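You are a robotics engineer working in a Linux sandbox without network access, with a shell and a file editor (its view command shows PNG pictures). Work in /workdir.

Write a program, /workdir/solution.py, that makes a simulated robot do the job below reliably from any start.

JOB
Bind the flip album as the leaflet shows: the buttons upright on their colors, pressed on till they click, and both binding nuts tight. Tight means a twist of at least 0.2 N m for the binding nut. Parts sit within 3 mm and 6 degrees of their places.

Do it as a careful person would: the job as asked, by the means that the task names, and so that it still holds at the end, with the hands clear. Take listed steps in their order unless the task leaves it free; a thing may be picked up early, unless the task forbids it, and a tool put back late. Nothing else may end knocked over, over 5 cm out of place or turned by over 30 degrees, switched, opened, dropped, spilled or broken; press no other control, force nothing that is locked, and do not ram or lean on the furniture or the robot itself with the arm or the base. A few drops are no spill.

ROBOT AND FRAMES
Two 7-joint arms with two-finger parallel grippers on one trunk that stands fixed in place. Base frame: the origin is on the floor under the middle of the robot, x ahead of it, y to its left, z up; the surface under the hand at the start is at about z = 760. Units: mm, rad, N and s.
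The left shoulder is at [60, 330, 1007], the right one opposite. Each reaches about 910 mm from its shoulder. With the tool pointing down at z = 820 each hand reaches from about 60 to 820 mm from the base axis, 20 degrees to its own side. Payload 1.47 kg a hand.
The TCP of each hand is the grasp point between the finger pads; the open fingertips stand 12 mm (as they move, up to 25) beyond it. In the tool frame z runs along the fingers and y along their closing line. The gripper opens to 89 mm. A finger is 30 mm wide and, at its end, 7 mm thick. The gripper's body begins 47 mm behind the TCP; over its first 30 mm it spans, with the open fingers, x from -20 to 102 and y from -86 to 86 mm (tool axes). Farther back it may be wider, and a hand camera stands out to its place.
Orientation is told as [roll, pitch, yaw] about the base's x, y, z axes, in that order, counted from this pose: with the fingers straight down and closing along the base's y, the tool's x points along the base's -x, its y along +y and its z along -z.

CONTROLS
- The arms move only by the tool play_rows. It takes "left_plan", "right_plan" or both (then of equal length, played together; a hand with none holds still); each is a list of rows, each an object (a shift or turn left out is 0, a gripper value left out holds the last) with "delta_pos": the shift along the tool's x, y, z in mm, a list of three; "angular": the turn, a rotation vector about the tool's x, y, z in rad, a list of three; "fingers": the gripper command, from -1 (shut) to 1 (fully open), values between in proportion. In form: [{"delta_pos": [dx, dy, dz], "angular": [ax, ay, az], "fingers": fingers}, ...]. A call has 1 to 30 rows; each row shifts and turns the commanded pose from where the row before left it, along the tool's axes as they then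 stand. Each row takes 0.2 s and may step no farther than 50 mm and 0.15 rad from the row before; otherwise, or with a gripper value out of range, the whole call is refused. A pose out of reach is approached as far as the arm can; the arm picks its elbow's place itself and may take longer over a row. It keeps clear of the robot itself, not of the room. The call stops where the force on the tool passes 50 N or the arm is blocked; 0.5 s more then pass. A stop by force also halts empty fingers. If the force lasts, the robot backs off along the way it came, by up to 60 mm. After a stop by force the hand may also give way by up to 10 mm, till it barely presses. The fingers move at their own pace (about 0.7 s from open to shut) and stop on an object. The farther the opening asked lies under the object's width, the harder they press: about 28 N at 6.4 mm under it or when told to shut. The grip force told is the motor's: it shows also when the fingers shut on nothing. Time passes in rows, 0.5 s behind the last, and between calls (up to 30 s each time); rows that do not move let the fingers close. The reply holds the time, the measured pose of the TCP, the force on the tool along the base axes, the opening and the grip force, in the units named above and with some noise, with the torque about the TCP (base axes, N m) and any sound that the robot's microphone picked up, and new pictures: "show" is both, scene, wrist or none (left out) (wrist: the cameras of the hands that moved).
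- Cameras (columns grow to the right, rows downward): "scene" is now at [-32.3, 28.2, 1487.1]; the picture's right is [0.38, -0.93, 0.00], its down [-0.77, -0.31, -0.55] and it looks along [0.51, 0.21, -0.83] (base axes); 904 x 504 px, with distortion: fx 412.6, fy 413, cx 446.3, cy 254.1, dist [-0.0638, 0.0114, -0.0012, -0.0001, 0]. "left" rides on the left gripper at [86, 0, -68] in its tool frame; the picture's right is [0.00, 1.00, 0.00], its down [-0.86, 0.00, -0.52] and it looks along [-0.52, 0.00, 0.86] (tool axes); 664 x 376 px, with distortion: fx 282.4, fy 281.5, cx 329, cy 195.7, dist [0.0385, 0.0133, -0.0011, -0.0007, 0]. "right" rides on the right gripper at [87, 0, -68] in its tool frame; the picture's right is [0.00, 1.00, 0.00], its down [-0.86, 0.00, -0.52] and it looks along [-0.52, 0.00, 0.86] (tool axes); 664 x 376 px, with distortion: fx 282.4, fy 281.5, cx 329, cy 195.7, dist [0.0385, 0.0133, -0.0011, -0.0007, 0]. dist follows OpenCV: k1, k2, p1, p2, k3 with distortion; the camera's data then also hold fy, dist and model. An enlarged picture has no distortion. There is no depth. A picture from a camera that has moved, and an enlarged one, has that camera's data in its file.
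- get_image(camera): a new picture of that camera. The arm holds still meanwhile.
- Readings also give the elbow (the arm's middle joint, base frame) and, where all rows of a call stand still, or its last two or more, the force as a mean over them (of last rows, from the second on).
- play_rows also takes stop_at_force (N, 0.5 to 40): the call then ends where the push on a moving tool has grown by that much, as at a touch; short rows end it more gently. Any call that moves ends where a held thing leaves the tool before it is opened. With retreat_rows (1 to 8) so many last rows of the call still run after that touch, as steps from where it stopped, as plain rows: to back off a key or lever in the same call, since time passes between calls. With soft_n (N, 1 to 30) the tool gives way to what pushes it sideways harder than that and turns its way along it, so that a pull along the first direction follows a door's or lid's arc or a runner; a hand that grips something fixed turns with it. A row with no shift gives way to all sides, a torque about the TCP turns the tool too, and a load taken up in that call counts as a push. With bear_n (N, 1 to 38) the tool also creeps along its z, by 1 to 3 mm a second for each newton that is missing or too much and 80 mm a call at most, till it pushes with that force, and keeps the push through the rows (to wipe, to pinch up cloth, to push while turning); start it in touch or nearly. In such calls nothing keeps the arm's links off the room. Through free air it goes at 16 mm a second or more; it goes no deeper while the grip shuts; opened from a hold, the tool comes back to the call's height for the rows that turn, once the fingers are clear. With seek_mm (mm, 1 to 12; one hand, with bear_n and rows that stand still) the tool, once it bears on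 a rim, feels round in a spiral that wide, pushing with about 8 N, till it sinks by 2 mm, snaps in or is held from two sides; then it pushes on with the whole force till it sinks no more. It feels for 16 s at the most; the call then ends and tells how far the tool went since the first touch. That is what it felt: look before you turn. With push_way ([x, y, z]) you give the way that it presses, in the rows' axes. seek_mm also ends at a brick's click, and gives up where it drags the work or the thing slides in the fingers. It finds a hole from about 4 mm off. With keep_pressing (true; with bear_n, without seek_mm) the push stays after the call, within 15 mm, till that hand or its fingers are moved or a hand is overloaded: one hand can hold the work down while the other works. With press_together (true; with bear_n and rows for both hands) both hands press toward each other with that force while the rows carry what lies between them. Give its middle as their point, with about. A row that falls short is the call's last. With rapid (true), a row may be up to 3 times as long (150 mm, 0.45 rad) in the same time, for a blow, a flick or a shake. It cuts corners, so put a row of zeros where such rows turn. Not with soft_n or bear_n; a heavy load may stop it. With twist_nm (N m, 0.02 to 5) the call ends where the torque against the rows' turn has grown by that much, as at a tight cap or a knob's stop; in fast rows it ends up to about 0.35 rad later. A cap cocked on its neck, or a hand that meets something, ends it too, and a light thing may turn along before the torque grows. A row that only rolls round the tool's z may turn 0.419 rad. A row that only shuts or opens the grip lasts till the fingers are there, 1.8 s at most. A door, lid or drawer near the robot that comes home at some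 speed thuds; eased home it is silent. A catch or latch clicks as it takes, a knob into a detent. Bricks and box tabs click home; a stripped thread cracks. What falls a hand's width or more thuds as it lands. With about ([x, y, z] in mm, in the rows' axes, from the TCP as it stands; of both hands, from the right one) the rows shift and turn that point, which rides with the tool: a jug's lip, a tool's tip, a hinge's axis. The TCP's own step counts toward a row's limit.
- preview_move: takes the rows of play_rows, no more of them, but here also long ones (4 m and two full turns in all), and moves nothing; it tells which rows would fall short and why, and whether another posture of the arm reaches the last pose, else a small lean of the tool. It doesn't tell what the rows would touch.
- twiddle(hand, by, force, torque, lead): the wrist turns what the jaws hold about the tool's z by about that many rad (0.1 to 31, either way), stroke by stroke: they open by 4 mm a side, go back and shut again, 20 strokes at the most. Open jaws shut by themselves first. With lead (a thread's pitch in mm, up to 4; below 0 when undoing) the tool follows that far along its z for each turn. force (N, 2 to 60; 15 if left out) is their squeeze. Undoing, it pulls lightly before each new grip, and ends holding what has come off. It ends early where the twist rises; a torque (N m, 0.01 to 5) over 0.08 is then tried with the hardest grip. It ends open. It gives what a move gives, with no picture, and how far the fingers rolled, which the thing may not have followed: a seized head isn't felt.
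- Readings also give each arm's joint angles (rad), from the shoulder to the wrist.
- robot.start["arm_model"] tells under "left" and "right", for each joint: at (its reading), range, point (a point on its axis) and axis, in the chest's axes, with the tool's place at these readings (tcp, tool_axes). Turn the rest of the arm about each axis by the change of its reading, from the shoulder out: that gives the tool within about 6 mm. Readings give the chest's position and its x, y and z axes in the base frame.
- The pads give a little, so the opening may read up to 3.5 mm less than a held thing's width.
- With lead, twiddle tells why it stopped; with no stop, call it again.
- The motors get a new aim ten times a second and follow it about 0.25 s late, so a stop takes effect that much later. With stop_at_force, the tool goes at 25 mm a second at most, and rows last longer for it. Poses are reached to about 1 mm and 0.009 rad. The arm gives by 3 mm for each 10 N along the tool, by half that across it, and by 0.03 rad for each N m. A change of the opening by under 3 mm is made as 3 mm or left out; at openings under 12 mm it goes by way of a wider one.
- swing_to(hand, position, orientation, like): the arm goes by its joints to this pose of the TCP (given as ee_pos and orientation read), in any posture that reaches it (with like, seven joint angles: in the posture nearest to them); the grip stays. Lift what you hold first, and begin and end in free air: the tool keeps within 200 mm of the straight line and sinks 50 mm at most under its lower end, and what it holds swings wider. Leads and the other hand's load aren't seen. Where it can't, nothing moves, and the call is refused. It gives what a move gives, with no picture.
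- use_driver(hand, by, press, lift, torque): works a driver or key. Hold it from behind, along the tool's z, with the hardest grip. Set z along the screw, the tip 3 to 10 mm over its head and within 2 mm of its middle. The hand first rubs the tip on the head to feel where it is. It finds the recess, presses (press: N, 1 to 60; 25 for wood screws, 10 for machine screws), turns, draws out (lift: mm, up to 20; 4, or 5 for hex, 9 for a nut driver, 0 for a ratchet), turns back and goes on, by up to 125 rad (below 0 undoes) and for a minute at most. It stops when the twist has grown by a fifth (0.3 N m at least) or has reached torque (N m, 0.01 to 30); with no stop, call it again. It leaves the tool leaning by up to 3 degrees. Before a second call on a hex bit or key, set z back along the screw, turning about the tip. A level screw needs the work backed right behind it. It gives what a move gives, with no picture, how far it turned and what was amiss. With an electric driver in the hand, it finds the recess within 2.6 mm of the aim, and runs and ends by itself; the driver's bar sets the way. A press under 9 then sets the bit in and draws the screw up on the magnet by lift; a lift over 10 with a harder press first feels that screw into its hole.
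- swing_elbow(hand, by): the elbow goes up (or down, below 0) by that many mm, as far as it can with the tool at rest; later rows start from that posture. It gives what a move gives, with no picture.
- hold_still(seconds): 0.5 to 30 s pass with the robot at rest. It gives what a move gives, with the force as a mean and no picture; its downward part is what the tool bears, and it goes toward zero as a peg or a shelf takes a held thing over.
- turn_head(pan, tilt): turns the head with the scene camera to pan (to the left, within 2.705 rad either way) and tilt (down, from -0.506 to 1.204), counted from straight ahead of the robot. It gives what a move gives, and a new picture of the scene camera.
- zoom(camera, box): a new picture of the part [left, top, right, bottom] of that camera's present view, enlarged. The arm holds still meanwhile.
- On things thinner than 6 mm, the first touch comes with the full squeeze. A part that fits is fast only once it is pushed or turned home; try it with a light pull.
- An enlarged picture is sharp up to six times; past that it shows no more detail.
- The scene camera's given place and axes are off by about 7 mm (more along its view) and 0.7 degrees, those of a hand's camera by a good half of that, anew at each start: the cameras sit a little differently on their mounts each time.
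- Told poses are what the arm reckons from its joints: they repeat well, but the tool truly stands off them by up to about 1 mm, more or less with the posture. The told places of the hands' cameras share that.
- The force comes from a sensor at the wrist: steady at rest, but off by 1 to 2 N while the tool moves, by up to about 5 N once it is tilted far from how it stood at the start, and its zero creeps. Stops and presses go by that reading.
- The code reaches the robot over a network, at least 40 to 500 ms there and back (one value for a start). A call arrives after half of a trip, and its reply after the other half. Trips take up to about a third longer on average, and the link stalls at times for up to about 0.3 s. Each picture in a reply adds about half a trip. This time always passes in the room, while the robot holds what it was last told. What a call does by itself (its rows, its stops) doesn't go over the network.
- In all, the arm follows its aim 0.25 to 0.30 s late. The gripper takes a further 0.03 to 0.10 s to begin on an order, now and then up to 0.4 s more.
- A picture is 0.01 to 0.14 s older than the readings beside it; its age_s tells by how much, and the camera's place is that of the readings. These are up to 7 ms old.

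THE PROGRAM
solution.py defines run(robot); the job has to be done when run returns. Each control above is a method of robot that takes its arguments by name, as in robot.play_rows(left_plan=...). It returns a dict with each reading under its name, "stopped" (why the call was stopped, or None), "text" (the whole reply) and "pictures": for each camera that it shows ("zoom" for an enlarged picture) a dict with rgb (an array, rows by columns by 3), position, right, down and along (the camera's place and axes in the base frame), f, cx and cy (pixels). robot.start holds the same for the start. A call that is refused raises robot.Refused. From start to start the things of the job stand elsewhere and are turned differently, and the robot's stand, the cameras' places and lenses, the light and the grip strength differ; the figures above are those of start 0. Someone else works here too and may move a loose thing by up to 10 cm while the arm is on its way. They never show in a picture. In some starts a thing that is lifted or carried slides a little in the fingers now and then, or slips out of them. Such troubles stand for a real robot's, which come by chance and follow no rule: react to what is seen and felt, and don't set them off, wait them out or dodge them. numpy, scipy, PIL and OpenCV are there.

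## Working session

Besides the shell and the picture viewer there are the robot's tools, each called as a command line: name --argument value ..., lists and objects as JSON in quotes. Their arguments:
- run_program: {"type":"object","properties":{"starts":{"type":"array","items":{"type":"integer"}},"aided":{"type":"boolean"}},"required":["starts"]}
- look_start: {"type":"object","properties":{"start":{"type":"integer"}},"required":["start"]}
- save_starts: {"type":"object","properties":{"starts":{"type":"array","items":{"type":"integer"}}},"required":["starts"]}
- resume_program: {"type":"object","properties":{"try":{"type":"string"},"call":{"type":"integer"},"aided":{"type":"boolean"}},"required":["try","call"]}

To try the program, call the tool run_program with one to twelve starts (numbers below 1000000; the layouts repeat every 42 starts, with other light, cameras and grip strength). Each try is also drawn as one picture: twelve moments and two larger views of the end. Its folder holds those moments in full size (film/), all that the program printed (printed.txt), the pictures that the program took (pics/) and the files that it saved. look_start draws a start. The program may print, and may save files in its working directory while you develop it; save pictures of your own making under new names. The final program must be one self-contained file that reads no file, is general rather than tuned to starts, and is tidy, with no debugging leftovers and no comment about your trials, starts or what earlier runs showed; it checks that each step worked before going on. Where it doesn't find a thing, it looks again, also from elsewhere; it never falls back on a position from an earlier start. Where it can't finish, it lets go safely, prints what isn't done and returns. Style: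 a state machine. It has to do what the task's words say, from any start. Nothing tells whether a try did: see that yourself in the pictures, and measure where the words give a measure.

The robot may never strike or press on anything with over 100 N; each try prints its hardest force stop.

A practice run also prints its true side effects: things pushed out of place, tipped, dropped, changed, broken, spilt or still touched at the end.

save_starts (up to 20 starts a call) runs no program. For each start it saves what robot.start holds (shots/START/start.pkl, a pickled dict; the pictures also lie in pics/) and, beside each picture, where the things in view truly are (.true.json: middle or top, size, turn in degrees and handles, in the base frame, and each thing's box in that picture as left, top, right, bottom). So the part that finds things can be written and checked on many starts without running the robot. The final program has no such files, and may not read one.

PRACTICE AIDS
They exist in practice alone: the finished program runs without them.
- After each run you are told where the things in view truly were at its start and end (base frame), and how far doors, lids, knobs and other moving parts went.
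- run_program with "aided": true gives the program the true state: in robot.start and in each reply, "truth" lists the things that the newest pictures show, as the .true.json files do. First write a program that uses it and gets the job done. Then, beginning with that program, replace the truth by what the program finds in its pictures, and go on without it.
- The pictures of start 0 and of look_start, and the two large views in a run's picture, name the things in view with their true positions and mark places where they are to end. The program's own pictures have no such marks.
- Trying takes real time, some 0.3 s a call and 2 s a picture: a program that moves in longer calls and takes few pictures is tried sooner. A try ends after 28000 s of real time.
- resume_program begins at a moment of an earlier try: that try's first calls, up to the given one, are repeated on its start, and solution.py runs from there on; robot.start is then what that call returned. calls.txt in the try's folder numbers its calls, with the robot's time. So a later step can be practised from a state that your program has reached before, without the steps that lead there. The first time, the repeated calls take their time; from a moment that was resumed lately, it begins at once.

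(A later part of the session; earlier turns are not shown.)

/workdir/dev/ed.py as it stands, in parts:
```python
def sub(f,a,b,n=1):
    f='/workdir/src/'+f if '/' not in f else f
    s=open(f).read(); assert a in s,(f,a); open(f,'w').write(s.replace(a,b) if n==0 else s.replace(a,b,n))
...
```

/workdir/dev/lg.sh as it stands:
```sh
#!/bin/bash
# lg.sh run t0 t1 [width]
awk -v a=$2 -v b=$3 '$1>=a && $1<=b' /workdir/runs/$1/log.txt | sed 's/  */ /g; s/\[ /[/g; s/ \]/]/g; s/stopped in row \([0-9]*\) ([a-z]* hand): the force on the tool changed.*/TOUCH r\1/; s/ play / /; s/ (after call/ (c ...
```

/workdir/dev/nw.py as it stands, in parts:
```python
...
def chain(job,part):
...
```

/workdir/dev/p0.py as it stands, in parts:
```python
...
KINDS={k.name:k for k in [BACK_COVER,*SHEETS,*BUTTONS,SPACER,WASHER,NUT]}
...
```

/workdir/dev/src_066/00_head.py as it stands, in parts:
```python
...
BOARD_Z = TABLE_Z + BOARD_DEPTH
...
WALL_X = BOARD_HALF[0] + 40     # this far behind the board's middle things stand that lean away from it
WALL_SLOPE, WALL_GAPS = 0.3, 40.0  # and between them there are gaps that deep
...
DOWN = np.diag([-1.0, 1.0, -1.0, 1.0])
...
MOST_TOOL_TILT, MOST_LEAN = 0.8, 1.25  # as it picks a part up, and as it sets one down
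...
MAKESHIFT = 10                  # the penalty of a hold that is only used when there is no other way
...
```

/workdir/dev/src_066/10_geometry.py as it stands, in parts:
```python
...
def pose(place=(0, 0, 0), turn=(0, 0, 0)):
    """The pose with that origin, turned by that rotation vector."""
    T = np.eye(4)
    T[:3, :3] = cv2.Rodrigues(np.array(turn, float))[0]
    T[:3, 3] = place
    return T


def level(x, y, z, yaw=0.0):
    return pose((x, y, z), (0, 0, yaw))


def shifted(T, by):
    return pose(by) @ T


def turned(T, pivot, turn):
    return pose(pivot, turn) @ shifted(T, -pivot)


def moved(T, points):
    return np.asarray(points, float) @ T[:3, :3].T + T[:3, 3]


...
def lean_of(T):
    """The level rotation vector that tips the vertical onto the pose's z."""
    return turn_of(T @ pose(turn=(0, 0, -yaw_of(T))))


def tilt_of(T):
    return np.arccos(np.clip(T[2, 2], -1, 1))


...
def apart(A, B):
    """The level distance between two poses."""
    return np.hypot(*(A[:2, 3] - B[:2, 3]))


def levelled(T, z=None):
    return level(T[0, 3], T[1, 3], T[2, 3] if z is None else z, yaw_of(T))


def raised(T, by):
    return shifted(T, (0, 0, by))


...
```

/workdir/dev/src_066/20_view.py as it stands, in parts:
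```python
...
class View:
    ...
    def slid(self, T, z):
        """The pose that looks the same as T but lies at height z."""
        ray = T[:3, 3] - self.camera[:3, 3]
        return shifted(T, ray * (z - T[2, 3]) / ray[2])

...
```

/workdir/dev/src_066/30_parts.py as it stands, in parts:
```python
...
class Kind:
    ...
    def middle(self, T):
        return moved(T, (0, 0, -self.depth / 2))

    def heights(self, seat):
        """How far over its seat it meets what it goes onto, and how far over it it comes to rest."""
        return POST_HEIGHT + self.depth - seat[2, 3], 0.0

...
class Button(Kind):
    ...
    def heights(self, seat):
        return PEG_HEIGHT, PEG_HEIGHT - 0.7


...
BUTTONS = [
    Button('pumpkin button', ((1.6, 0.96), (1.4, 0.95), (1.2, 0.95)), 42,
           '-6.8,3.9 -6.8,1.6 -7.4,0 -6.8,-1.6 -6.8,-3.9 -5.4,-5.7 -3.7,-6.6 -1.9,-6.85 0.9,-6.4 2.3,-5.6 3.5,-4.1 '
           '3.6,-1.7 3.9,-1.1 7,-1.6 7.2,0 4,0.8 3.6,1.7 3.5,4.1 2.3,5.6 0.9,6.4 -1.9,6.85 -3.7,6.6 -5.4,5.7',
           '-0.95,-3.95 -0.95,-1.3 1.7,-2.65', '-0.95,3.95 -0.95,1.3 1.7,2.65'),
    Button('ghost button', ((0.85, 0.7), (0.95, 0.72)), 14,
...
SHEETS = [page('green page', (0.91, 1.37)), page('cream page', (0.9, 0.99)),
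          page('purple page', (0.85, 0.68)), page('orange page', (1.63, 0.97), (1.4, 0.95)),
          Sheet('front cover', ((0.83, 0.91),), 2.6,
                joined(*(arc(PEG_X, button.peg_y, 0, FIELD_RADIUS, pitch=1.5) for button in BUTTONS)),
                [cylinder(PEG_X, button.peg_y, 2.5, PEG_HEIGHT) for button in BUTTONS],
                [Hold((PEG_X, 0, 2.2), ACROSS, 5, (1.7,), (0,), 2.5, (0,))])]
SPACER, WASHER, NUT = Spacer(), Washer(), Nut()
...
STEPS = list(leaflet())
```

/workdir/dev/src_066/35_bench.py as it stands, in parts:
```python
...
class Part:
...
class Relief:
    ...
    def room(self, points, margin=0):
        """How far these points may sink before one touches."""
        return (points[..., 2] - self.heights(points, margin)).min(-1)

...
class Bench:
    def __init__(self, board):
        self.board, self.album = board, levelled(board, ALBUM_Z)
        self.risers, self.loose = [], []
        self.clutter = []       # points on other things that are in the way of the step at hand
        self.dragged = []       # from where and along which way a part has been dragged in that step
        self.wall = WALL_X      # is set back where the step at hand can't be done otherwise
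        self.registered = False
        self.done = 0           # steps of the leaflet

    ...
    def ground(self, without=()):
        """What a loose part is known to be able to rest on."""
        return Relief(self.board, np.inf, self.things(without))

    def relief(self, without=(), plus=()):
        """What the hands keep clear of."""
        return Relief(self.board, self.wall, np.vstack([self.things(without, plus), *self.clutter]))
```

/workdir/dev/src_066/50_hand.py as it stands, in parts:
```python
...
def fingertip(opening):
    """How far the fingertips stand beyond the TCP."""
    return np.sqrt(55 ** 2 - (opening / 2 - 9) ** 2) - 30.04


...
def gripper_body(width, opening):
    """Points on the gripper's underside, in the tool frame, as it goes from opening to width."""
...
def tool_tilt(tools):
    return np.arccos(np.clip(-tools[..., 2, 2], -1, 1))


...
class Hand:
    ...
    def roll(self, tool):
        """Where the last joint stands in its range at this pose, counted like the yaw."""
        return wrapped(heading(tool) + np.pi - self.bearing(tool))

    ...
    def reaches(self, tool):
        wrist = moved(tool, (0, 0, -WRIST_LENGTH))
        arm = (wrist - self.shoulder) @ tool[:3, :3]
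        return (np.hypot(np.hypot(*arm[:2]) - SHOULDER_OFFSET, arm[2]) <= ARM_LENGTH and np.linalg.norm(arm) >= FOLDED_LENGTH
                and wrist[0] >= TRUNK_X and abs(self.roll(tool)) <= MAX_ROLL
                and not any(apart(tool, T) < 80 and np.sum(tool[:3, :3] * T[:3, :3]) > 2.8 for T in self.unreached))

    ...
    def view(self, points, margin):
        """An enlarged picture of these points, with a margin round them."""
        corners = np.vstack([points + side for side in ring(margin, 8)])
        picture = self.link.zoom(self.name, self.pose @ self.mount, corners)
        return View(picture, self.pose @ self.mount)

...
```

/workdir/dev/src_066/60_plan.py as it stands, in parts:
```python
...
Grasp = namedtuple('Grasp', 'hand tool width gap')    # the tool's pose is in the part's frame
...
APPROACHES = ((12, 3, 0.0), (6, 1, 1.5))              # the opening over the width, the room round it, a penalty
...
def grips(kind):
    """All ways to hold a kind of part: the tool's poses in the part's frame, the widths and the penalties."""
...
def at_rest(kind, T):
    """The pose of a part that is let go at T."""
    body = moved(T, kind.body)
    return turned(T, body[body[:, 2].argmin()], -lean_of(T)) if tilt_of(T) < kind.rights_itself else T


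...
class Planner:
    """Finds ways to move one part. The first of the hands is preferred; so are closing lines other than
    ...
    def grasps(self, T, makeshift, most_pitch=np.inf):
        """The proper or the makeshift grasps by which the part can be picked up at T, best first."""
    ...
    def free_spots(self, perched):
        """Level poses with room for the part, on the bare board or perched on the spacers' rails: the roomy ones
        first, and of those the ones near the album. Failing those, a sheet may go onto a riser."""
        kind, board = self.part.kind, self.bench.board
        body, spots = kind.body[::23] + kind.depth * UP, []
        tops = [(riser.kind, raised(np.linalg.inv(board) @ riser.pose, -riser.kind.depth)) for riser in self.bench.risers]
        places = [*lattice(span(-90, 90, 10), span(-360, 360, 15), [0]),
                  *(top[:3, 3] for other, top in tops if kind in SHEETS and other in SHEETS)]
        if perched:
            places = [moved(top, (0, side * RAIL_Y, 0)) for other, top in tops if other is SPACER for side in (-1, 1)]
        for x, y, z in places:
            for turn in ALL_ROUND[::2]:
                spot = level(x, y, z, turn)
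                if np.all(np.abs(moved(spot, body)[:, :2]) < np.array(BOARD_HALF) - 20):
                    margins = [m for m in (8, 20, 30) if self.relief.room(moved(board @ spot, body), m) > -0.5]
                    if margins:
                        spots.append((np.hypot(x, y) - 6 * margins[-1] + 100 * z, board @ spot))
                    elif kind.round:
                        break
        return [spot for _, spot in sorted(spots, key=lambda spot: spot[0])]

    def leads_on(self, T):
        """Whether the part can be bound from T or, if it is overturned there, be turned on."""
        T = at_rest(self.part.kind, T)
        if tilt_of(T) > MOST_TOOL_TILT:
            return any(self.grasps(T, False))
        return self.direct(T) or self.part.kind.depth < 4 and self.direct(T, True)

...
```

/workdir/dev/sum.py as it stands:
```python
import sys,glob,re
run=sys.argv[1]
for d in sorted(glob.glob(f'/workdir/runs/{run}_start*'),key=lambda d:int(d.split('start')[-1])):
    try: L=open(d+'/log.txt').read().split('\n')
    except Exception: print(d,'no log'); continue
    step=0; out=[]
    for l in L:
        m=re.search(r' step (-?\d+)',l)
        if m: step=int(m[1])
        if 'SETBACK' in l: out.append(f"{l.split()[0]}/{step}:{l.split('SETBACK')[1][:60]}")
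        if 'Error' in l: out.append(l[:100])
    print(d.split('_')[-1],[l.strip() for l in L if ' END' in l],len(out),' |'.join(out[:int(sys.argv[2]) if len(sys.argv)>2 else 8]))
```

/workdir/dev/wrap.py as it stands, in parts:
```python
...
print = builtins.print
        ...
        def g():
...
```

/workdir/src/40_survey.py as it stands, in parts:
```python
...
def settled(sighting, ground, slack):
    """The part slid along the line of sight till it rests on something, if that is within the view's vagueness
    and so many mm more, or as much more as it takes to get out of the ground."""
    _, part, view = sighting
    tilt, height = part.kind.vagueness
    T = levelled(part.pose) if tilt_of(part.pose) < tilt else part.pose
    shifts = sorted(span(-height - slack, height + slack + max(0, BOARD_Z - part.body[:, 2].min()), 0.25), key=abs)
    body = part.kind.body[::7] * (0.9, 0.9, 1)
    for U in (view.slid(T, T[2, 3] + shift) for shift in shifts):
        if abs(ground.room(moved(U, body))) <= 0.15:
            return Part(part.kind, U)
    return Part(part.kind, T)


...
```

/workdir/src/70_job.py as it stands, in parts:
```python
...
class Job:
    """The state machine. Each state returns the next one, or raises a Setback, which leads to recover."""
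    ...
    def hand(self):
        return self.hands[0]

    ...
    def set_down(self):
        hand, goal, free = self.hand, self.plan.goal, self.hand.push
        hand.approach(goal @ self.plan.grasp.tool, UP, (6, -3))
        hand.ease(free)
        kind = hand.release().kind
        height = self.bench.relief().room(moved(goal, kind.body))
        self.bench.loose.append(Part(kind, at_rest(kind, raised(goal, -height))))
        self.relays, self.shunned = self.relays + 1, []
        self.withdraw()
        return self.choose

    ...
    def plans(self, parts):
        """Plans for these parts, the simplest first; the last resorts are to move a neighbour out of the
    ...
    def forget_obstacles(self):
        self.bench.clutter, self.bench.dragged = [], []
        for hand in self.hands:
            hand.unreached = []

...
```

```bash
cd /workdir; python dev/sum.py 066 5 2>&1 | cut -c1-170
```

```text
start174 ['1255.7 END 18'] 2 208.1/4: the spacer slipped out of the fingers |1038.1/17: the nut slipped out of the fingers
start179 ['1270.4 END 18'] 3 647.0/13: the bat button is not where it was seen |833.8/16: the fingers did not get hold of the nut |843.4/16: the nut is not where it was s
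start180 ['1282.0 END 18'] 1 1063.2/17: the nut slipped out of the fingers
start181 ['1312.7 END 18'] 0 
start182 ['1168.8 END 13'] 1 721.8/13: the bat button slipped out of the fingers
start183 ['1332.5 END 18'] 0 
start184 ['1773.3 END 18'] 3 1024.2/16: the nut slipped out of the fingers |1094.8/16: the nut is nowhere to be seen |1406.7/17: the nut is not where it was seen
start185 ['1419.2 END 18'] 2 1079.1/17: the nut slipped out of the fingers |1135.6/17: the nut slipped out of the fingers
start186 ['1551.7 END 18'] 3 163.9/2: the spacer slipped out of the fingers |1070.9/16: the nut slipped out of the fingers |1324.0/17: the nut slipped out of the fingers
start187 ['1362.2 END 18'] 2 1122.0/17: the fingers did not get hold of the nut |1131.7/17: the nut is not where it was seen
start188 ['1615.8 END 18'] 2 252.9/3: the cream page slipped out of the fingers |1118.2/16: the nut slipped out of the fingers
start189 ['1571.5 END 18'] 1 1226.1/17: the nut is nowhere to be seen
```

```bash
cd /workdir; grep -n "step 13" runs/066_start182/log.txt | head -2; dev/lg.sh 066_start182 0 2000 200 | grep -v " c[0-9]* " | awk '/step 13/{f=1} f' | head -90
```

```text
529:  702.6 CHOOSE step 13 (after call 371)
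531:  702.6 LOOK step 13 (after call 371)
 702.6 CHOOSE step 13 (c 371)
 702.6 plan bat button left BIND gap 12 w 22 G [-4. -6.93 16.92] yaw 60.0 lean [0. 0.] tool [677.8 67.33 792.99] yaw 37.4 lean [0. 0.] goal [563.77 87.6 831.36] yaw 0.4 lean [0. 0.] cpu 0.2
 702.6 LOOK step 13 (c 371)
 706.1 measure#73 bat button 0.97 shift [-0.21 -0.61 -0.19] tilt 0 [683.94 71.61 775.87] yaw -21.9 lean [-0.4 -0.] | err [-0.06 -0.42 -0.13] true yaw -112.0 tilt 0
 706.1 CHOOSE step 13 (c 373)
 706.1 plan bat button left BIND gap 12 w 22 G [-4. -6.93 16.92] yaw 60.0 lean [0. 0.] tool [677.59 66.62 793.02] yaw 38.1 lean [0. 0.] goal [563.77 87.6 831.36] yaw 0.4 lean [0. 0.] cpu 0.0
 706.1 PICK step 13 (c 373)
 719.7 CARRY step 13 (c 379)
 721.8 !! SETBACK the bat button slipped out of the fingers
 721.8 RECOVER step 13 (c 380)
 722.9 SEARCH step 13 (c 381)
 729.5 sightings#74 1 of 2 missing ['bat button']
 729.5 bat button 0.70 [-11.31 -39.75 59.3] yaw -151.0 lean [85.6 -131.4] tilt 157
 737.8 measure#76 bat button 0.69 shift [-1.57 0.93 3.99] tilt 160 [562.88 90.7 829.19] yaw -106.4 lean [144. -69.9] | err [-85.38 -170.77 56.89] true yaw -52.0 tilt 90
 747.8 measure#77 bat button 0.68 shift [-6.1 -5.02 4.58] tilt 161 [560.17 87.46 829.74] yaw 20.8 lean [-119. 109.] | err [-89.91 -176.72 57.48] true yaw -52.0 tilt 90
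 753.0 sightings#78 0 of 2 missing ['bat button']
 764.0 sightings#80 0 of 2 missing ['bat button']
 777.8 sightings#84 0 of 2 missing ['bat button']
 780.1 sightings#86 0 of 2 missing ['bat button']
 783.3 sightings#88 0 of 2 missing ['bat button']
 790.0 sightings#90 0 of 2 missing ['bat button']
 798.0 sightings#92 1 of 2 missing ['bat button']
 798.0 bat button 0.70 [78.17 138.45 12.69] yaw 38.4 lean [-54.9 69.4] tilt 88
 804.5 measure#94 bat button 0.80 shift [2.4 -1.82 -4.93] tilt 90 [654.12 267.32 776.91] yaw 38.4 lean [-55.6 70.2] | err [1.2 1.22 -0.13] true yaw -52.0 tilt 90
 804.5 CHOOSE step 13 (c 410)
 804.5 plan bat button left RELAY gap 12 w 22 G [-24.92 0. -5.] yaw 180.0 lean [-0. -90.] tool [650.07 263.93 801.26] yaw -141.6 lean [0.3 -0.3] goal [654.82 115.11 777.] yaw 90.1 lean [-90. -0.1] cpu
 804.5 PICK step 13 (c 410)
 819.5 CARRY step 13 (c 416)
 822.1 SET_DOWN step 13 (c 417)
 829.8 CHOOSE step 13 (c 421)
 829.8 plan bat button left RELAY gap 6 w 22 G [-20.99 0. 6.47] yaw 180.0 lean [-0. -61.4] tool [654.81 121.58 797.99] yaw -89.9 lean [-28.6 -0.] goal [654.75 160.11 785.08] yaw -89.9 lean [0. 0.] cpu
 829.8 LOOK step 13 (c 421)
 832.2 measure#95 bat button 0.78 shift [0.88 -1.4 -0.98] tilt 90 [655.69 103.71 775.98] yaw -90.2 lean [90.5 -0.3] | err [0.71 0.71 -0.98] true yaw 0.0 tilt 90
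 832.2 CHOOSE step 13 (c 423)
 832.2 plan bat button left RELAY gap 12 w 22 G [-21.92 0. -13.] yaw 180.0 lean [-0. -90.] tool [655.74 116.49 797.91] yaw 89.8 lean [0.5 0.] goal [654.82 115.11 777.66] yaw 90.1 lean [-90. -0.1] cpu 
 832.2 PICK step 13 (c 423)
 851.2 CARRY step 13 (c 429)
 857.0 SET_DOWN step 13 (c 430)
 865.0 CHOOSE step 13 (c 434)
 865.0 plan bat button left RELAY gap 6 w 22 G [-20.99 0. 6.47] yaw 180.0 lean [-0. -61.4] tool [654.81 121.58 797.99] yaw -89.9 lean [-28.6 -0.] goal [654.75 160.11 785.08] yaw -89.9 lean [0. 0.] cpu
 865.0 LOOK step 13 (c 434)
 867.4 measure#96 bat button 0.81 shift [1.12 0.9 -1.34] tilt 89 [655.95 116.01 775.73] yaw 90.0 lean [-89.2 -0.] | err [0.95 0.01 -1.34] true yaw -180.0 tilt 90
 867.4 CHOOSE step 13 (c 436)
 867.4 plan bat button left RELAY gap 12 w 22 G [-21.92 0. 3.] yaw 180.0 lean [-0. -90.] tool [655.92 118.77 797.9] yaw -90.0 lean [0.8 -0.] goal [654.82 115.11 777.] yaw 90.1 lean [-90. -0.1] cpu 0.7
 867.4 PICK step 13 (c 436)
 882.9 CARRY step 13 (c 442)
 884.2 SET_DOWN step 13 (c 443)
 892.0 CHOOSE step 13 (c 447)
 892.0 plan bat button left RELAY gap 6 w 22 G [-20.99 0. 6.47] yaw 180.0 lean [-0. -61.4] tool [654.81 121.58 797.99] yaw -89.9 lean [-28.6 -0.] goal [654.75 160.11 785.08] yaw -89.9 lean [0. 0.] cpu
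 892.0 LOOK step 13 (c 447)
 894.4 measure#97 bat button 0.79 shift [2.24 0.06 -1.8] tilt 89 [657.06 115.17 775.28] yaw 90.1 lean [-89.2 -0.1] | err [0.07 0.17 -1.8] true yaw 180.0 tilt 90
 894.4 CHOOSE step 13 (c 449)
 894.4 plan bat button left RELAY gap 12 w 22 G [-21.92 0. 3.] yaw 180.0 lean [-0. -90.] tool [657.02 118.06 797.93] yaw -89.9 lean [0.8 -0.] goal [654.82 115.11 777.] yaw 90.1 lean [-90. -0.1] cpu 0.
 894.4 PICK step 13 (c 449)
 909.3 CARRY step 13 (c 455)
 910.6 SET_DOWN step 13 (c 456)
 918.4 CHOOSE step 13 (c 460)
 918.4 plan bat button left RELAY gap 6 w 22 G [-20.99 0. 6.47] yaw 180.0 lean [-0. -61.4] tool [654.81 121.58 797.99] yaw -89.9 lean [-28.6 -0.] goal [654.75 160.11 785.08] yaw -89.9 lean [0. 0.] cpu
 918.4 LOOK step 13 (c 460)
 920.8 measure#98 bat button 0.84 shift [0.46 0.11 -1.11] tilt 89 [655.29 115.23 775.94] yaw 90.0 lean [-89.4 -0.] | err [0.29 1.23 -1.11] true yaw 180.0 tilt 90
 920.8 CHOOSE step 13 (c 462)
 920.8 plan bat button left RELAY gap 12 w 22 G [-21.92 0. 3.] yaw 180.0 lean [-0. -90.] tool [655.28 117.99 797.86] yaw -90.0 lean [0.6 -0.] goal [654.82 115.11 777.] yaw 90.1 lean [-90. -0.1] cpu 0.
 920.8 PICK step 13 (c 462)
 936.2 CARRY step 13 (c 468)
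 937.5 SET_DOWN step 13 (c 469)
 945.4 CHOOSE step 13 (c 473)
 945.4 plan bat button left RELAY gap 6 w 22 G [-20.99 0. 6.47] yaw 180.0 lean [-0. -61.4] tool [654.81 121.58 797.99] yaw -89.9 lean [-28.6 -0.] goal [654.75 160.11 785.08] yaw -89.9 lean [0. 0.] cpu
 945.4 LOOK step 13 (c 473)
 947.9 measure#99 bat button 0.81 shift [1.89 -0.54 -1.4] tilt 89 [656.68 114.57 775.67] yaw 90.3 lean [-89.2 -0.6] | err [0.71 0.57 -1.4] true yaw -180.0 tilt 90
 947.9 CHOOSE step 13 (c 475)
 947.9 plan bat button left RELAY gap 12 w 22 G [-21.92 0. 3.] yaw 180.0 lean [-0. -90.] tool [656.65 117.33 797.87] yaw -89.6 lean [0.8 -0.] goal [654.82 115.11 777.] yaw 90.1 lean [-90. -0.1] cpu 0.
 947.9 PICK step 13 (c 475)
 963.4 CARRY step 13 (c 481)
 964.7 SET_DOWN step 13 (c 482)
 972.8 CHOOSE step 13 (c 486)
 972.8 plan bat button left RELAY gap 6 w 22 G [-20.99 0. 6.47] yaw 180.0 lean [-0. -61.4] tool [654.81 121.58 797.99] yaw -89.9 lean [-28.6 -0.] goal [654.75 160.11 785.08] yaw -89.9 lean [0. 0.] cpu
 972.8 LOOK step 13 (c 486)
 975.3 measure#100 bat button 0.80 shift [1.76 -0.42 -1.48] tilt 89 [656.6 114.69 775.59] yaw 89.8 lean [-89.2 0.3] | err [0.59 0.69 -1.48] true yaw 180.0 tilt 90
 975.3 CHOOSE step 13 (c 488)
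 975.3 plan bat button left RELAY gap 12 w 22 G [-21.92 0. 3.] yaw 180.0 lean [-0. -90.] tool [656.58 117.51 797.96] yaw -90.2 lean [0.8 -0.] goal [654.82 115.11 777.] yaw 90.1 lean [-90. -0.1] cpu 0.
 975.3 PICK step 13 (c 488)
 990.8 CARRY step 13 (c 494)
 992.2 SET_DOWN step 13 (c 495)
 999.9 CHOOSE step 13 (c 499)
 999.9 plan bat button left RELAY gap 6 w 22 G [-20.99 0. 6.47] yaw 180.0 lean [-0. -61.4] tool [654.81 121.58 797.99] yaw -89.9 lean [-28.6 -0.] goal [654.75 160.11 785.08] yaw -89.9 lean [0. 0.] cpu
 999.9 LOOK step 13 (c 499)
 1002.3 measure#101 bat button 0.83 shift [2.1 0.33 -1.75] tilt 89 [656.88 115.45 775.32] yaw 90.4 lean [-89.2 -0.7] | err [-0.07 0.45 -1.75] true yaw -180.0 tilt 90
 1002.3 CHOOSE step 13 (c 501)
 1002.3 plan bat button left RELAY gap 12 w 22 G [-21.92 0. 3.] yaw 180.0 lean [-0. -90.] tool [656.83 118.32 797.95] yaw -89.5 lean [0.8 -0.] goal [654.82 115.11 777.] yaw 90.1 lean [-90. -0.1] cpu 0
 1002.3 PICK step 13 (c 501)
```

```bash
cd /workdir; ls /tmp/head*.pkl /tmp/bench*.pkl 2>/dev/null | tr '\n' ' '; dev/lg.sh 066_start182 0 30 200 | grep -v " c[0-9]* " | head -30; dev/lg.sh 066_start182 829 868 200
```

```text
/tmp/bench0.pkl /tmp/bench1.pkl /tmp/bench11.pkl /tmp/bench12.pkl /tmp/bench13.pkl /tmp/bench17.pkl /tmp/bench2.pkl /tmp/bench3.pkl /tmp/bench5.pkl /tmp/bench6.pkl /tmp/bench7.pkl /tmp/bench9.pkl /tmp/head0.pkl /tmp/head1.pkl /tmp/head11.pkl /tmp/head12.pkl /tmp/head13.pkl /tmp/head17.pkl /tmp/head2.pkl /tmp/head3.pkl /tmp/head4.pkl /tmp/head5.pkl /tmp/head6.pkl /tmp/head7.pkl /tmp/head8.pkl /tmp/head9.pkl  0.0 SURVEY step -1 (c 0)
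 9.3 sightings#0 18 of 18 missing []
 9.3 bat button 0.92 [110.26 -57.88 9.07] yaw -22.7 lean [-0.1 0.3] tilt 0
 9.3 washer 0.86 [-74.59 -28.97 4.52] yaw -0.1 lean [-0.9 0.2] tilt 1
 9.3 nut 0.84 [20.53 -101.01 18.58] yaw 4.1 lean [-0.3 -0.5] tilt 1
 9.3 washer 0.85 [-74.51 31.74 4.44] yaw -0.0 lean [-1. -0.7] tilt 1
 9.3 ghost button 0.94 [97.36 63.45 8.97] yaw 95.1 lean [0.1 0.] tilt 0
 9.3 nut 0.81 [110.69 256.08 18.62] yaw -1.6 lean [0.1 -0.6] tilt 1
 9.3 pumpkin button 0.88 [128.29 -298.6 3.16] yaw -109.2 lean [0.2 0.8] tilt 1
 9.3 cat button 0.97 [-120.76 -151.8 2.21] yaw -72.3 lean [-3.1 -33.2] tilt 33
 9.3 REGISTER step 0 (c 9)
 829.8 c421 l 4 [654.1 109.8 830.9] [0. 0. -1.57] F [0.6 -0.8 -0.1] w 25.7 0.1 
 829.8 CHOOSE step 13 (c 421)
 829.8 plan bat button left RELAY gap 6 w 22 G [-20.99 0. 6.47] yaw 180.0 lean [-0. -61.4] tool [654.81 121.58 797.99] yaw -89.9 lean [-28.6 -0.] goal [654.75 160.11 785.08] yaw -89.9 lean [0. 0.] cpu
 829.8 LOOK step 13 (c 421)
 832.2 c422 l 5 [654.3 90.2 898.1] [-0. -0.01 -1.57] F [0.4 -0.4 0.] w 69.5 0.1 
 832.2 measure#95 bat button 0.78 shift [0.88 -1.4 -0.98] tilt 90 [655.69 103.71 775.98] yaw -90.2 lean [90.5 -0.3] | err [0.71 0.71 -0.98] true yaw 0.0 tilt 90
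 832.2 CHOOSE step 13 (c 423)
 832.2 plan bat button left RELAY gap 12 w 22 G [-21.92 0. -13.] yaw 180.0 lean [-0. -90.] tool [655.74 116.49 797.91] yaw 89.8 lean [0.5 0.] goal [654.82 115.11 777.66] yaw 90.1 lean [-90. -0.1] cpu 
 832.2 PICK step 13 (c 423)
 840.9 c424 l 25 [655.5 116.8 856.4] [0. -0.01 1.57] F [0.5 -0.5 -0.2] w 33.7 0.0 q [-0.1 0.8 0.6 1.4 -0.4 1.1 -1.] 
 843.2 c425 l 8 3.0 [655.4 116.5 820.4] [0. -0.01 1.57] F [0.5 -0.3 -0.1] w 33.7 0.1 
 845.5 c426 l 8 3.0 [655.5 117. 809.8] [0. -0.01 1.57] F [0.2 -0.6 0.] w 33.7 0.0 
 848.1 c427 l 9 3.0 [655.7 116.6 798.2] [0. -0.01 1.57] F [0.5 -0.5 -0.4] w 33.7 0.1 
 849.9 c428 l 1 [655.6 116.5 798.1] [0. -0.01 1.57] F [0.5 -0.3 -0.2] w 21.2 26.5 
 851.2 c429 l 3 [655.5 115.7 810.5] [0. -0.01 1.57] F [0.3 -0.4 -0.3] w 21.2 27.2 
 851.2 CARRY step 13 (c 429)
 857.0 c430 l 25 [655.1 102.8 825.9] [0. 0. -1.57] F [0.2 -0.6 -0.5] w 21.2 27.1 q [0.3 0.7 0. 1.4 -0. 1. 2.] 
 857.0 SET_DOWN step 13 (c 430)
 859.3 c431 l 8 3.0 [655.1 102.7 804.6] [-0. 0. -1.57] F [0.4 -0.6 0.] w 21.2 26.9 
 862.1 c432 l 9 3.0 [655.3 102.4 798.2] [-0. 0. -1.57] F [0.7 -0.4 0.2] w 21.2 27.2 TOUCH r9
 863.2 c433 l 1 [655.3 102.4 798.1] [-0. 0. -1.57] F [0.4 -0.4 -0.4] w 25.7 0.1 
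 865.0 c434 l 5 [654.7 102.5 831.4] [0. 0. -1.57] F [0.4 -0.4 -0.7] w 25.7 0.0 
 865.0 CHOOSE step 13 (c 434)
 865.0 plan bat button left RELAY gap 6 w 22 G [-20.99 0. 6.47] yaw 180.0 lean [-0. -61.4] tool [654.81 121.58 797.99] yaw -89.9 lean [-28.6 -0.] goal [654.75 160.11 785.08] yaw -89.9 lean [0. 0.] cpu
 865.0 LOOK step 13 (c 434)
 867.4 c435 l 5 [654.6 90.6 898.] [0.01 -0. -1.57] F [0.8 -0.5 -0.7] w 70.0 0.1 
 867.4 measure#96 bat button 0.81 shift [1.12 0.9 -1.34] tilt 89 [655.95 116.01 775.73] yaw 90.0 lean [-89.2 -0.] | err [0.95 0.01 -1.34] true yaw -180.0 tilt 90
 867.4 CHOOSE step 13 (c 436)
 867.4 plan bat button left RELAY gap 12 w 22 G [-21.92 0. 3.] yaw 180.0 lean [-0. -90.] tool [655.92 118.77 797.9] yaw -90.0 lean [0.8 -0.] goal [654.82 115.11 777.] yaw 90.1 lean [-90. -0.1] cpu 0.7
 867.4 PICK step 13 (c 436)
```

```bash
cd /workdir/dev; cat > w182.py <<'E'
from nw import *
def P(p,yaw,lean): return pose(p, np.radians([*lean,0])) @ level(0,0,0,np.radians(yaw))
def mk(bx,by,done,loose):
    job=Job(R); B=level(bx,by,BOARD_Z); job.bench=b=Bench(B); b.done=done
    for i in range(5): b.risers.append(Part(SPACER,B@level(-88+44*i,-320,15)))
    for k,(x,y) in zip(SHEETS,[(-52,165),(52,320),(-52,-165),(-52,320),(52,165)]): b.risers.append(Part(k,B@level(x,y,9+k.depth)))
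    for y in (30,-30):
        b.risers.append(Part(WASHER,B@level(-80,y,12.6)))
        if done<15: b.loose.append(b.risers[-1])
    for k,x,y in loose: b.loose.append(Part(k,B@level(x,y,k.depth)))
    return job
if __name__=='__main__':
    job=mk(574.8,130.1,13,[(NUT,20.5,-101),(NUT,110.7,256)])
    k=KINDS['bat button']
    for T in (P((654.82,115.11,777),90.1,(-90,-0.1)),P((655.95,116.01,777),90,(-89.2,0)),P((655.95,116.01,777),90,(-90,0)),P((654.82,115.11,777),90,(-89.2,0)),P((655.69,103.71,777),-90.2,(90.5,-.3))):
        part=Part(k,T); print(chain(job,part))
        pl=Planner(job.bench,job.hands,[],part); gs=list(pl.grasps(T,False)); print('   n grasps',len(gs),[(g.hand.name[0],g.gap,round(pl.room(g,T,g.gap,3 if g.gap==12 else 1),2)) for g in gs][:8])
E
python w182.py
```

```text
bat button [ 80. -15.  11.] t90
     relay l[w22 gap 6 tip[ 0.9 -0.  -5.5] roll 1.7 tooltilt 29>61 part 0 h 9.1 [80. 30. 19.] 1s]
     bind l[w22 gap 12 tip[ 0. -8. -8.] roll 0.3 tooltilt 0>0 part 0 h -4.4 [-13. -42.  65.] 0s]
   n grasps 1 [('l', 6, np.float64(1.02))]
bat button [ 81. -14.  11.] t89
     relay l[w22 gap 6 tip[ 0.9 -0.  -5.5] roll 1.7 tooltilt 28>61 part 0 h 9.1 [80. 30. 19.] 1s]
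     bind l[w22 gap 12 tip[ 0. -8. -8.] roll 0.3 tooltilt 0>0 part 0 h -4.4 [-13. -42.  65.] 0s]
   n grasps 1 [('l', 6, np.float64(1.49))]
bat button [ 81. -14.  11.] t90
     relay l[w22 gap 6 tip[ 0.9 -0.  -5.5] roll 1.7 tooltilt 29>61 part 0 h 9.1 [80. 30. 19.] 1s]
     bind l[w22 gap 12 tip[ 0. -8. -8.] roll 0.3 tooltilt 0>0 part 0 h -4.4 [-13. -42.  65.] 0s]
   n grasps 1 [('l', 6, np.float64(0.99))]
bat button [ 80. -15.  11.] t89
     relay l[w22 gap 6 tip[ 0.9 -0.  -5.5] roll 1.7 tooltilt 28>61 part 0 h 9.1 [80. 30. 19.] 1s]
     bind l[w22 gap 12 tip[ 0. -8. -8.] roll 0.3 tooltilt 0>0 part 0 h -4.4 [-13. -42.  65.] 0s]
   n grasps 1 [('l', 6, np.float64(1.49))]
bat button [ 81. -26.  11.] t91
     relay l[w22 gap 12 tip[ 1.5 -0.  -5. ] roll -1.2 tooltilt 1>0 part 90 h 0.0 [80.  0. 11.] 1s]
     relay l[w22 gap 6 tip[ 0.9 -0.  -5.5] roll 1.7 tooltilt 29>61 part 0 h 9.1 [80. 30. 19.] 1s]
     bind l[w22 gap 12 tip[ 0. -8. -8.] roll 0.3 tooltilt 0>0 part 0 h -4.4 [-13. -42.  65.] 0s]
   n grasps 0 []
```

```bash
cd /workdir/dev; cat > w182b.py <<'E'
from w182 import *
job=mk(574.8,130.1,13,[(NUT,20.5,-101),(NUT,110.7,256)])
k=KINDS['bat button']
T=P((654.82,115.11,777),90.1,(-90,-0.1)); part=Part(k,T); pl=Planner(job.bench,job.hands,[],part)
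tools,widths,costs=grips(k)
for t,w,c in zip(tools,widths,costs):
    if c<MAKESHIFT and tool_tilt(T@t)<=MOST_TOOL_TILT:
        g=Grasp(job.hands[0],t,w,6); pts=moved(T@t,gripper_body(w,w+6)); r=pts[:,2]-pl.relief.heights(pts,1)
        print(round(c,2),np.degrees(tool_tilt(T@t)).round(),np.degrees(lean_of(T@t@DOWN)).round(),moved(t,(0,0,fingertip(w))).round(1),job.hands[0].reaches(T@t),job.hands[1].reaches(T@t),round(job.hands[0].roll(T@t),2),r.min().round(2),gripper_body(w,w+6)[r.argmin()].round(),round(pl.room(g,T,12,3),2))
E
python w182b.py
```

```text
2.0 41.0 [-30. -27.  -0.] [ 2.3 -1.3 -6.4] True False 1.62 -45.8 [  5. -67. -35.] -51.46
2.25 41.0 [-30. -27.  -0.] [ 3.9 -2.3 -2.9] True False 1.62 -47.46 [  5. -67. -35.] -51.04
2.6 41.0 [-30. -27.  -0.] [ 0.8 -0.4 -5.5] True False 1.62 -46.36 [ 10. -67. -35.] -49.93
2.85 41.0 [-30. -27.  -0.] [ 2.4 -1.4 -2. ] True False 1.62 -45.94 [  5. -67. -35.] -49.52
2.15 44.0 [-36. -26.   0.] [ 2.1 -1.2 -6.7] True False 1.55 -46.31 [  0. -67. -35.] -52.7
2.4 44.0 [-36. -26.   0.] [ 4.1 -2.4 -3.4] True False 1.54 -45.82 [ -5. -67. -35.] -52.21
2.75 44.0 [-36. -26.   0.] [ 0.7 -0.4 -5.6] True False 1.54 -44.88 [  0. -67. -35.] -51.27
3.0 44.0 [-36. -26.   0.] [ 2.7 -1.5 -2.3] True False 1.54 -44.39 [ -5. -67. -35.] -50.78
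2.0 32.0 [-29. -14.  -0.] [ 2.5 -0.7 -6.4] True False 1.67 -23.83 [ 28. -48. -47.] -25.66
2.25 32.0 [-29. -14.  -0.] [ 4.4 -1.2 -2.9] True False 1.67 -25.68 [ 28. -48. -47.] -27.52
2.6 32.0 [-29. -14.  -0.] [ 0.8 -0.2 -5.5] True False 1.67 -22.13 [ 28. -48. -47.] -26.28
2.85 32.0 [-29. -14.  -0.] [ 2.7 -0.7 -2. ] True False 1.67 -23.98 [ 28. -48. -47.] -25.82
2.15 37.0 [-35. -13.   0.] [ 2.4 -0.6 -6.7] True False 1.62 -31.16 [ 28. -54. -47.] -31.16
2.4 37.0 [-35. -13.   0.] [ 4.6 -1.2 -3.4] True False 1.61 -30.29 [ 22. -54. -47.] -33.34
2.75 37.0 [-35. -13.   0.] [ 0.8 -0.2 -5.6] True False 1.61 -24.96 [ 22. -48. -47.] -29.57
3.0 37.0 [-35. -13.   0.] [ 3.  -0.8 -2.3] True False 1.61 -28.69 [ 22. -54. -47.] -28.69
2.0 29.0 [-29.   0.  -0.] [ 2.6 -0.  -6.4] True False 1.72 -0.74 [ 15. -50. -35.] -9.51
2.25 29.0 [-29.   0.  -0.] [ 4.6 -0.  -2.9] True False 1.72 -2.66 [ 15. -50. -35.] -11.43
2.6 29.0 [-29.   0.  -0.] [ 0.9 -0.  -5.5] True False 1.72 1.02 [ 15. -50. -35.] -7.76
2.85 29.0 [-29.   0.  -0.] [ 2.8 -0.  -2. ] True False 1.72 -0.9 [ 15. -50. -35.] -9.68
2.15 34.0 [-34.  -0.  -0.] [ 2.5 -0.  -6.7] True False 1.69 -4.99 [ 15. -50. -35.] -13.25
2.4 34.0 [-34.  -0.  -0.] [ 4.7 -0.  -3.4] True False 1.68 -7.25 [ 15. -50. -35.] -15.51
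2.75 34.0 [-34.  -0.  -0.] [ 0.8 -0.  -5.6] True False 1.68 -3.34 [ 15. -50. -35.] -11.6
3.0 34.0 [-34.  -0.  -0.] [ 3.1 -0.  -2.3] True False 1.68 -5.6 [ 15. -50. -35.] -13.86
2.0 32.0 [-29.  14.  -0.] [ 2.5  0.7 -6.4] True False 1.78 -4.12 [16. 21. 25.] -4.89
2.25 32.0 [-29.  14.  -0.] [ 4.4  1.2 -2.9] True False 1.77 -5.97 [16. 21. 25.] -6.75
2.6 32.0 [-29.  14.  -0.] [ 0.8  0.2 -5.5] True False 1.78 -2.42 [16. 21. 25.] -3.2
2.85 32.0 [-29.  14.  -0.] [ 2.7  0.7 -2. ] True False 1.77 -4.27 [16. 21. 25.] -5.05
2.15 37.0 [-35.  13.  -0.] [ 2.4  0.6 -6.7] True False 1.76 -5.24 [16. 21. 25.] -6.02
2.4 37.0 [-35.  13.  -0.] [ 4.6  1.2 -3.4] True False 1.75 -7.42 [16. 21. 25.] -8.2
2.75 37.0 [-35.  13.  -0.] [ 0.8  0.2 -5.6] True False 1.76 -3.65 [16. 21. 25.] -4.42
3.0 37.0 [-35.  13.  -0.] [ 3.   0.8 -2.3] True False 1.75 -5.83 [16. 21. 25.] -6.61
2.0 41.0 [-30.  27.  -0.] [ 2.3  1.3 -6.4] False False 1.84 -152.85 [ -60.   45. -320.] -inf
2.25 41.0 [-30.  27.  -0.] [ 3.9  2.3 -2.9] False False 1.83 -151.18 [ -60.   45. -320.] -inf
2.6 41.0 [-30.  27.  -0.] [ 0.8  0.4 -5.5] False False 1.83 -154.67 [ -60.   45. -320.] -inf
2.85 41.0 [-30.  27.  -0.] [ 2.4  1.4 -2. ] False False 1.83 -152.99 [ -60.   45. -320.] -inf
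2.15 44.0 [-36.  26.  -0.] [ 2.1  1.2 -6.7] False False 1.83 -143.89 [ -60.   45. -320.] -inf
2.4 44.0 [-36.  26.  -0.] [ 4.1  2.4 -3.4] False False 1.83 -142.51 [ -60.   45. -320.] -inf
2.75 44.0 [-36.  26.  -0.] [ 0.7  0.4 -5.6] False False 1.83 -145.8 [ -60.   45. -320.] -inf
3.0 44.0 [-36.  26.  -0.] [ 2.7  1.5 -2.3] False False 1.83 -144.42 [ -60.   45. -320.] -inf
```

```bash
cd /workdir; PYTHONPATH=dev python - <<'E'
from ed import *
sub('40_survey.py', '''    body = part.kind.body[::7] * (0.9, 0.9, 1)
    for U in (view.slid(T, T[2, 3] + shift) for shift in shifts):
        if abs(ground.room(moved(U, body))) <= 0.15:
''', '''    for U in (view.slid(T, T[2, 3] + shift) for shift in shifts):
        body = moved(U, part.kind.body[::7])
        if abs(ground.room(body + (body.mean(0) - body) * (0.1, 0.1, 0))) <= 0.15:  # its rim may overlap what is beside it
''')
sub('60_plan.py', '''            return any(self.grasps(T, False))
''', '''            return any(grasp.gap == APPROACHES[0][0] for grasp in self.grasps(T, False))
''')
sub('60_plan.py', '''        """Whether the part can be bound from T or, if it is overturned there, be turned on."""''',
'''        """Whether the part can be bound from T or, if it is overturned there, be turned on with room to spare."""''')
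sub('60_plan.py', '''        first, and of those the ones near the album. Failing those, a sheet may go onto a riser."""''',
'''        first, and of those the ones near the album. Failing those, a sheet may go onto a riser. Spots that have
        been tried come last."""''')
sub('60_plan.py', '''                        spots.append((np.hypot(x, y) - 6 * margins[-1] + 100 * z, board @ spot))
''', '''                        tries = sum(apart(board @ spot, T) < 25 for T in self.bench.set_down)
                        spots.append((np.hypot(x, y) - 6 * margins[-1] + 100 * z + 400 * tries, board @ spot))
''')
sub('35_bench.py', '''        self.wall = WALL_X ''', '''        self.set_down = []      # and where one has been set down
        self.wall = WALL_X ''')
sub('70_job.py', '''        self.bench.loose.append(Part(kind, at_rest(kind, raised(goal, -height))))
''', '''        self.bench.loose.append(Part(kind, at_rest(kind, raised(goal, -height))))
        self.bench.set_down.append(goal)
''')
sub('70_job.py', "self.bench.clutter, self.bench.dragged = [], []", "self.bench.clutter, self.bench.dragged, self.bench.set_down = [], [], []")
E
./build.sh; cd dev; python w182.py; ls ../runs/*/noway*.pkl | wc -l; ls *.py | tr '\n' ' '
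```

```text
bat button [ 80. -15.  11.] t90
     relay l[w22 gap 6 tip[ 0.9 -0.  -5.5] roll 1.7 tooltilt 29>61 part 0 h 9.1 [80. 30. 19.] 1s]
     bind l[w22 gap 12 tip[ 0. -8. -8.] roll 0.3 tooltilt 0>0 part 0 h -4.4 [-13. -42.  65.] 0s]
   n grasps 1 [('l', 6, np.float64(1.02))]
bat button [ 81. -14.  11.] t89
     relay l[w22 gap 6 tip[ 0.9 -0.  -5.5] roll 1.7 tooltilt 28>61 part 0 h 9.1 [80. 30. 19.] 1s]
     bind l[w22 gap 12 tip[ 0. -8. -8.] roll 0.3 tooltilt 0>0 part 0 h -4.4 [-13. -42.  65.] 0s]
   n grasps 1 [('l', 6, np.float64(1.49))]
bat button [ 81. -14.  11.] t90
     relay l[w22 gap 6 tip[ 0.9 -0.  -5.5] roll 1.7 tooltilt 29>61 part 0 h 9.1 [80. 30. 19.] 1s]
     bind l[w22 gap 12 tip[ 0. -8. -8.] roll 0.3 tooltilt 0>0 part 0 h -4.4 [-13. -42.  65.] 0s]
   n grasps 1 [('l', 6, np.float64(0.99))]
bat button [ 80. -15.  11.] t89
     relay l[w22 gap 6 tip[ 0.9 -0.  -5.5] roll 1.7 tooltilt 28>61 part 0 h 9.1 [80. 30. 19.] 1s]
     bind l[w22 gap 12 tip[ 0. -8. -8.] roll 0.3 tooltilt 0>0 part 0 h -4.4 [-13. -42.  65.] 0s]
   n grasps 1 [('l', 6, np.float64(1.49))]
bat button [ 81. -26.  11.] t91
     relay l[w22 gap 12 tip[ 1.5 -0.  -5. ] roll -1.2 tooltilt 1>0 part 90 h 0.0 [ 80. -45.  11.] 1s]
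     relay r[w22 gap 12 tip[ 2.8 -0.  -2. ] roll -2.0 tooltilt 29>61 part 0 h 5.6 [-70. -75.  16.] 1s]
     bind l[w22 gap 12 tip[ 0.  0. -8.] roll 1.1 tooltilt 0>0 part 0 h -4.4 [-13. -42.  65.] 0s]
   n grasps 0 []
116
b1.py base.py c1.py c2.py c3.py c4.py c5.py c6.py cal.py cal2.py cal3.py chk.py coax.py drops.py ed.py exp_drop.py exp_flip.py exp_flip2.py exp_nut.py exp_off.py exp_reach.py exp_resume.py exp_skew.py exp_tilt.py exp_unload.py f1.py fit0.py g1.py h1.py h2.py ins.py k1.py l1.py l2.py l3.py l4.py l5.py l6.py l7.py l8.py l9.py lib.py mont.py n1.py n2.py n3.py nuth.py nw.py nw2.py o1.py o2.py o3.py ortho.py p0.py p1.py p2.py p3.py p4.py p5.py p6.py phys.py phys0.py phys2.py phys3.py phys4.py phys5.py phys6.py q1.py q2.py q3.py q4.py q5.py s1.py s2.py s3.py s4.py sc.py show.py slide.py slides.py sum.py sv.py t1.py t2.py t3.py t4.py t5.py t6.py t7.py t8.py t9.py tt.py twist.py u1.py u2.py u3.py u4.py u5.py u6.py u7.py u8.py u9.py v1.py v2.py v3.py v4.py v5.py v6.py v7.py w1.py w182.py w182b.py w2.py w3.py w4.py wrap.py x1.py x2.py x3.py x4.py x5.py x6.py yaw.py 
```

```bash
cd /workdir/dev; cat > mc.py <<'E'
from w182 import *
rng=np.random.default_rng(int(sys.argv[1])); N=int(sys.argv[2])
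def rest(b,k,T):
    g=b.ground(); body=moved(T,k.body[::7]); return raised(T,-g.room(body+(body.mean(0)-body)*(.1,.1,0)))
def noisy(b,k,T):
    mid=k.middle(T)
    T=turned(T,mid,np.array([*rng.normal(0,.012,2),rng.normal(0,.05)])); T=shifted(T,(*rng.normal(0,1.5,2),0))
    if tilt_of(T)<k.vagueness[0]: T=levelled(T)
    return raised(rest(b,k,T),rng.uniform(-.15,.15))
def chain2(job,part):
    b=job.bench; k=part.kind; out=''
    for n in range(9):
        b.loose.append(part); part.seen_by=list(job.hands)
        plan=next(filter(None,job.plans([part])),None)
        if plan is None and b.wall==WALL_X: b.wall=WALL_X+WALL_GAPS; plan=next(filter(None,job.plans([part])),None)
        b.loose.remove(part)
        if plan is None: return out+' NONE',False
        if plan.part is not part:
            out+=f' other'; plan.part.pose=at_rest(plan.part.kind,plan.goal); continue
        g=plan.grasp; out+=f' {plan.way}{g.hand.name[0]}{np.degrees(tilt_of(plan.goal)):.0f}{(np.linalg.inv(b.board)@plan.goal)[:3,3].round().astype(int)}'
        if g.hand is not job.hand: job.hands.reverse()
        if plan.way=='bind': return out,n<5
        if plan.way=='relay': b.set_down.append(plan.goal); T=at_rest(k,raised(plan.goal,-b.relief().room(moved(plan.goal,k.body))))
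        else: b.dragged.append((part.pose,((plan.goal-part.pose)[:3,3]*(1,1,0))/apart(plan.goal,part.pose))); T=plan.goal
        part=Part(k,noisy(b,k,T))
    return out+' LOOP',False
cases=[(13,BUTTONS[3],(0,np.pi/2,np.pi)),(10,BUTTONS[0],(0,np.pi/2,np.pi)),(16,NUT,(0,0.98,np.pi/2,np.pi)),(17,NUT,(0,0.98,np.pi/2,np.pi)),(14,WASHER,(0,np.pi)),(15,WASHER,(0,np.pi))]
for i in range(N):
    bx,by=rng.choice([425,475,525,575,625]),rng.choice([30,80,130,180]); done,k,tilts=cases[rng.integers(len(cases))]; tilt=rng.choice(tilts)
    others=[s.kind for s in STEPS[done+1:] if s.kind is not WASHER]
    job=mk(bx,by,done,[]); b=job.bench
    if done==14: b.loose.pop()
    for o in others:
        while True:
            T=b.board@level(rng.uniform(-100,100),rng.uniform(-380,380),o.depth)
            if b.ground().room(moved(T,o.body),8)>-0.1: b.loose.append(Part(o,T)); break
    while True:
        T=b.board@level(rng.uniform(-135,135),np.clip(rng.normal(0,130),-400,400),50,rng.uniform(0,7))@pose(turn=(0,tilt,0))@level(0,0,0,rng.uniform(0,7))
        T=rest(b,k,T); body=moved(T,k.body); h=b.ground().heights(body)
        if np.ptp(h)<0.1 and body[:,2].min()<BOARD_Z+1 and b.ground().room(body,1)>-1: break
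    t0=time.time(); out,ok=chain2(job,Part(k,noisy(b,k,T)))
    print('ok ' if ok else 'BAD',bx,by,done,k.name,f't{np.degrees(tilt):.0f}',(np.linalg.inv(b.board)@T)[:3,3].round().astype(int),out,f'{time.time()-t0:.0f}s',flush=True)
E
(timeout 500 python mc.py 1 150 > /tmp/mc1.txt 2>&1 & timeout 500 python mc.py 2 150 > /tmp/mc2.txt 2>&1; wait); cat /tmp/mc1.txt /tmp/mc2.txt | cut -c1-3 | sort | uniq -c; cat /tmp/mc1.txt /tmp/mc2.txt | grep -v '^ok' | cut -c1-260 | head -40
```

```text
      7 BAD
     73 ok 
BAD 525 130 14 washer t180 [-46 -21   0]  dragl180[-41  -7   0] dragl179[-88  -8   0] dragl179[-104   -2    0] relayl180[   0 -290    9] relayr74[-62  70  24] bindl0[20 40 58] 14s
BAD 625 180 13 bat button t90 [ 77 -37  11]  NONE 13s
BAD 625 80 14 washer t180 [ 81 136   0]  dragl179[ 98 138   0] dragl179[52 92  0] dragl178[66 91  0] dragl178[82 89  0] dragl178[67 88  0] dragl177[52 87  0] dragl177[48 74  0] dragl176[64 73  1] dragl174[72 83  1] LOOP 19s
BAD 625 180 15 washer t180 [-132  -28   -6]  NONE 108s
BAD 625 80 14 washer t0 [ 135 -166   -2]  NONE 224s
BAD 525 80 14 washer t180 [-130   84   -6]  NONE 105s
BAD 625 130 15 washer t180 [129 218  -6]  NONE 65s
```

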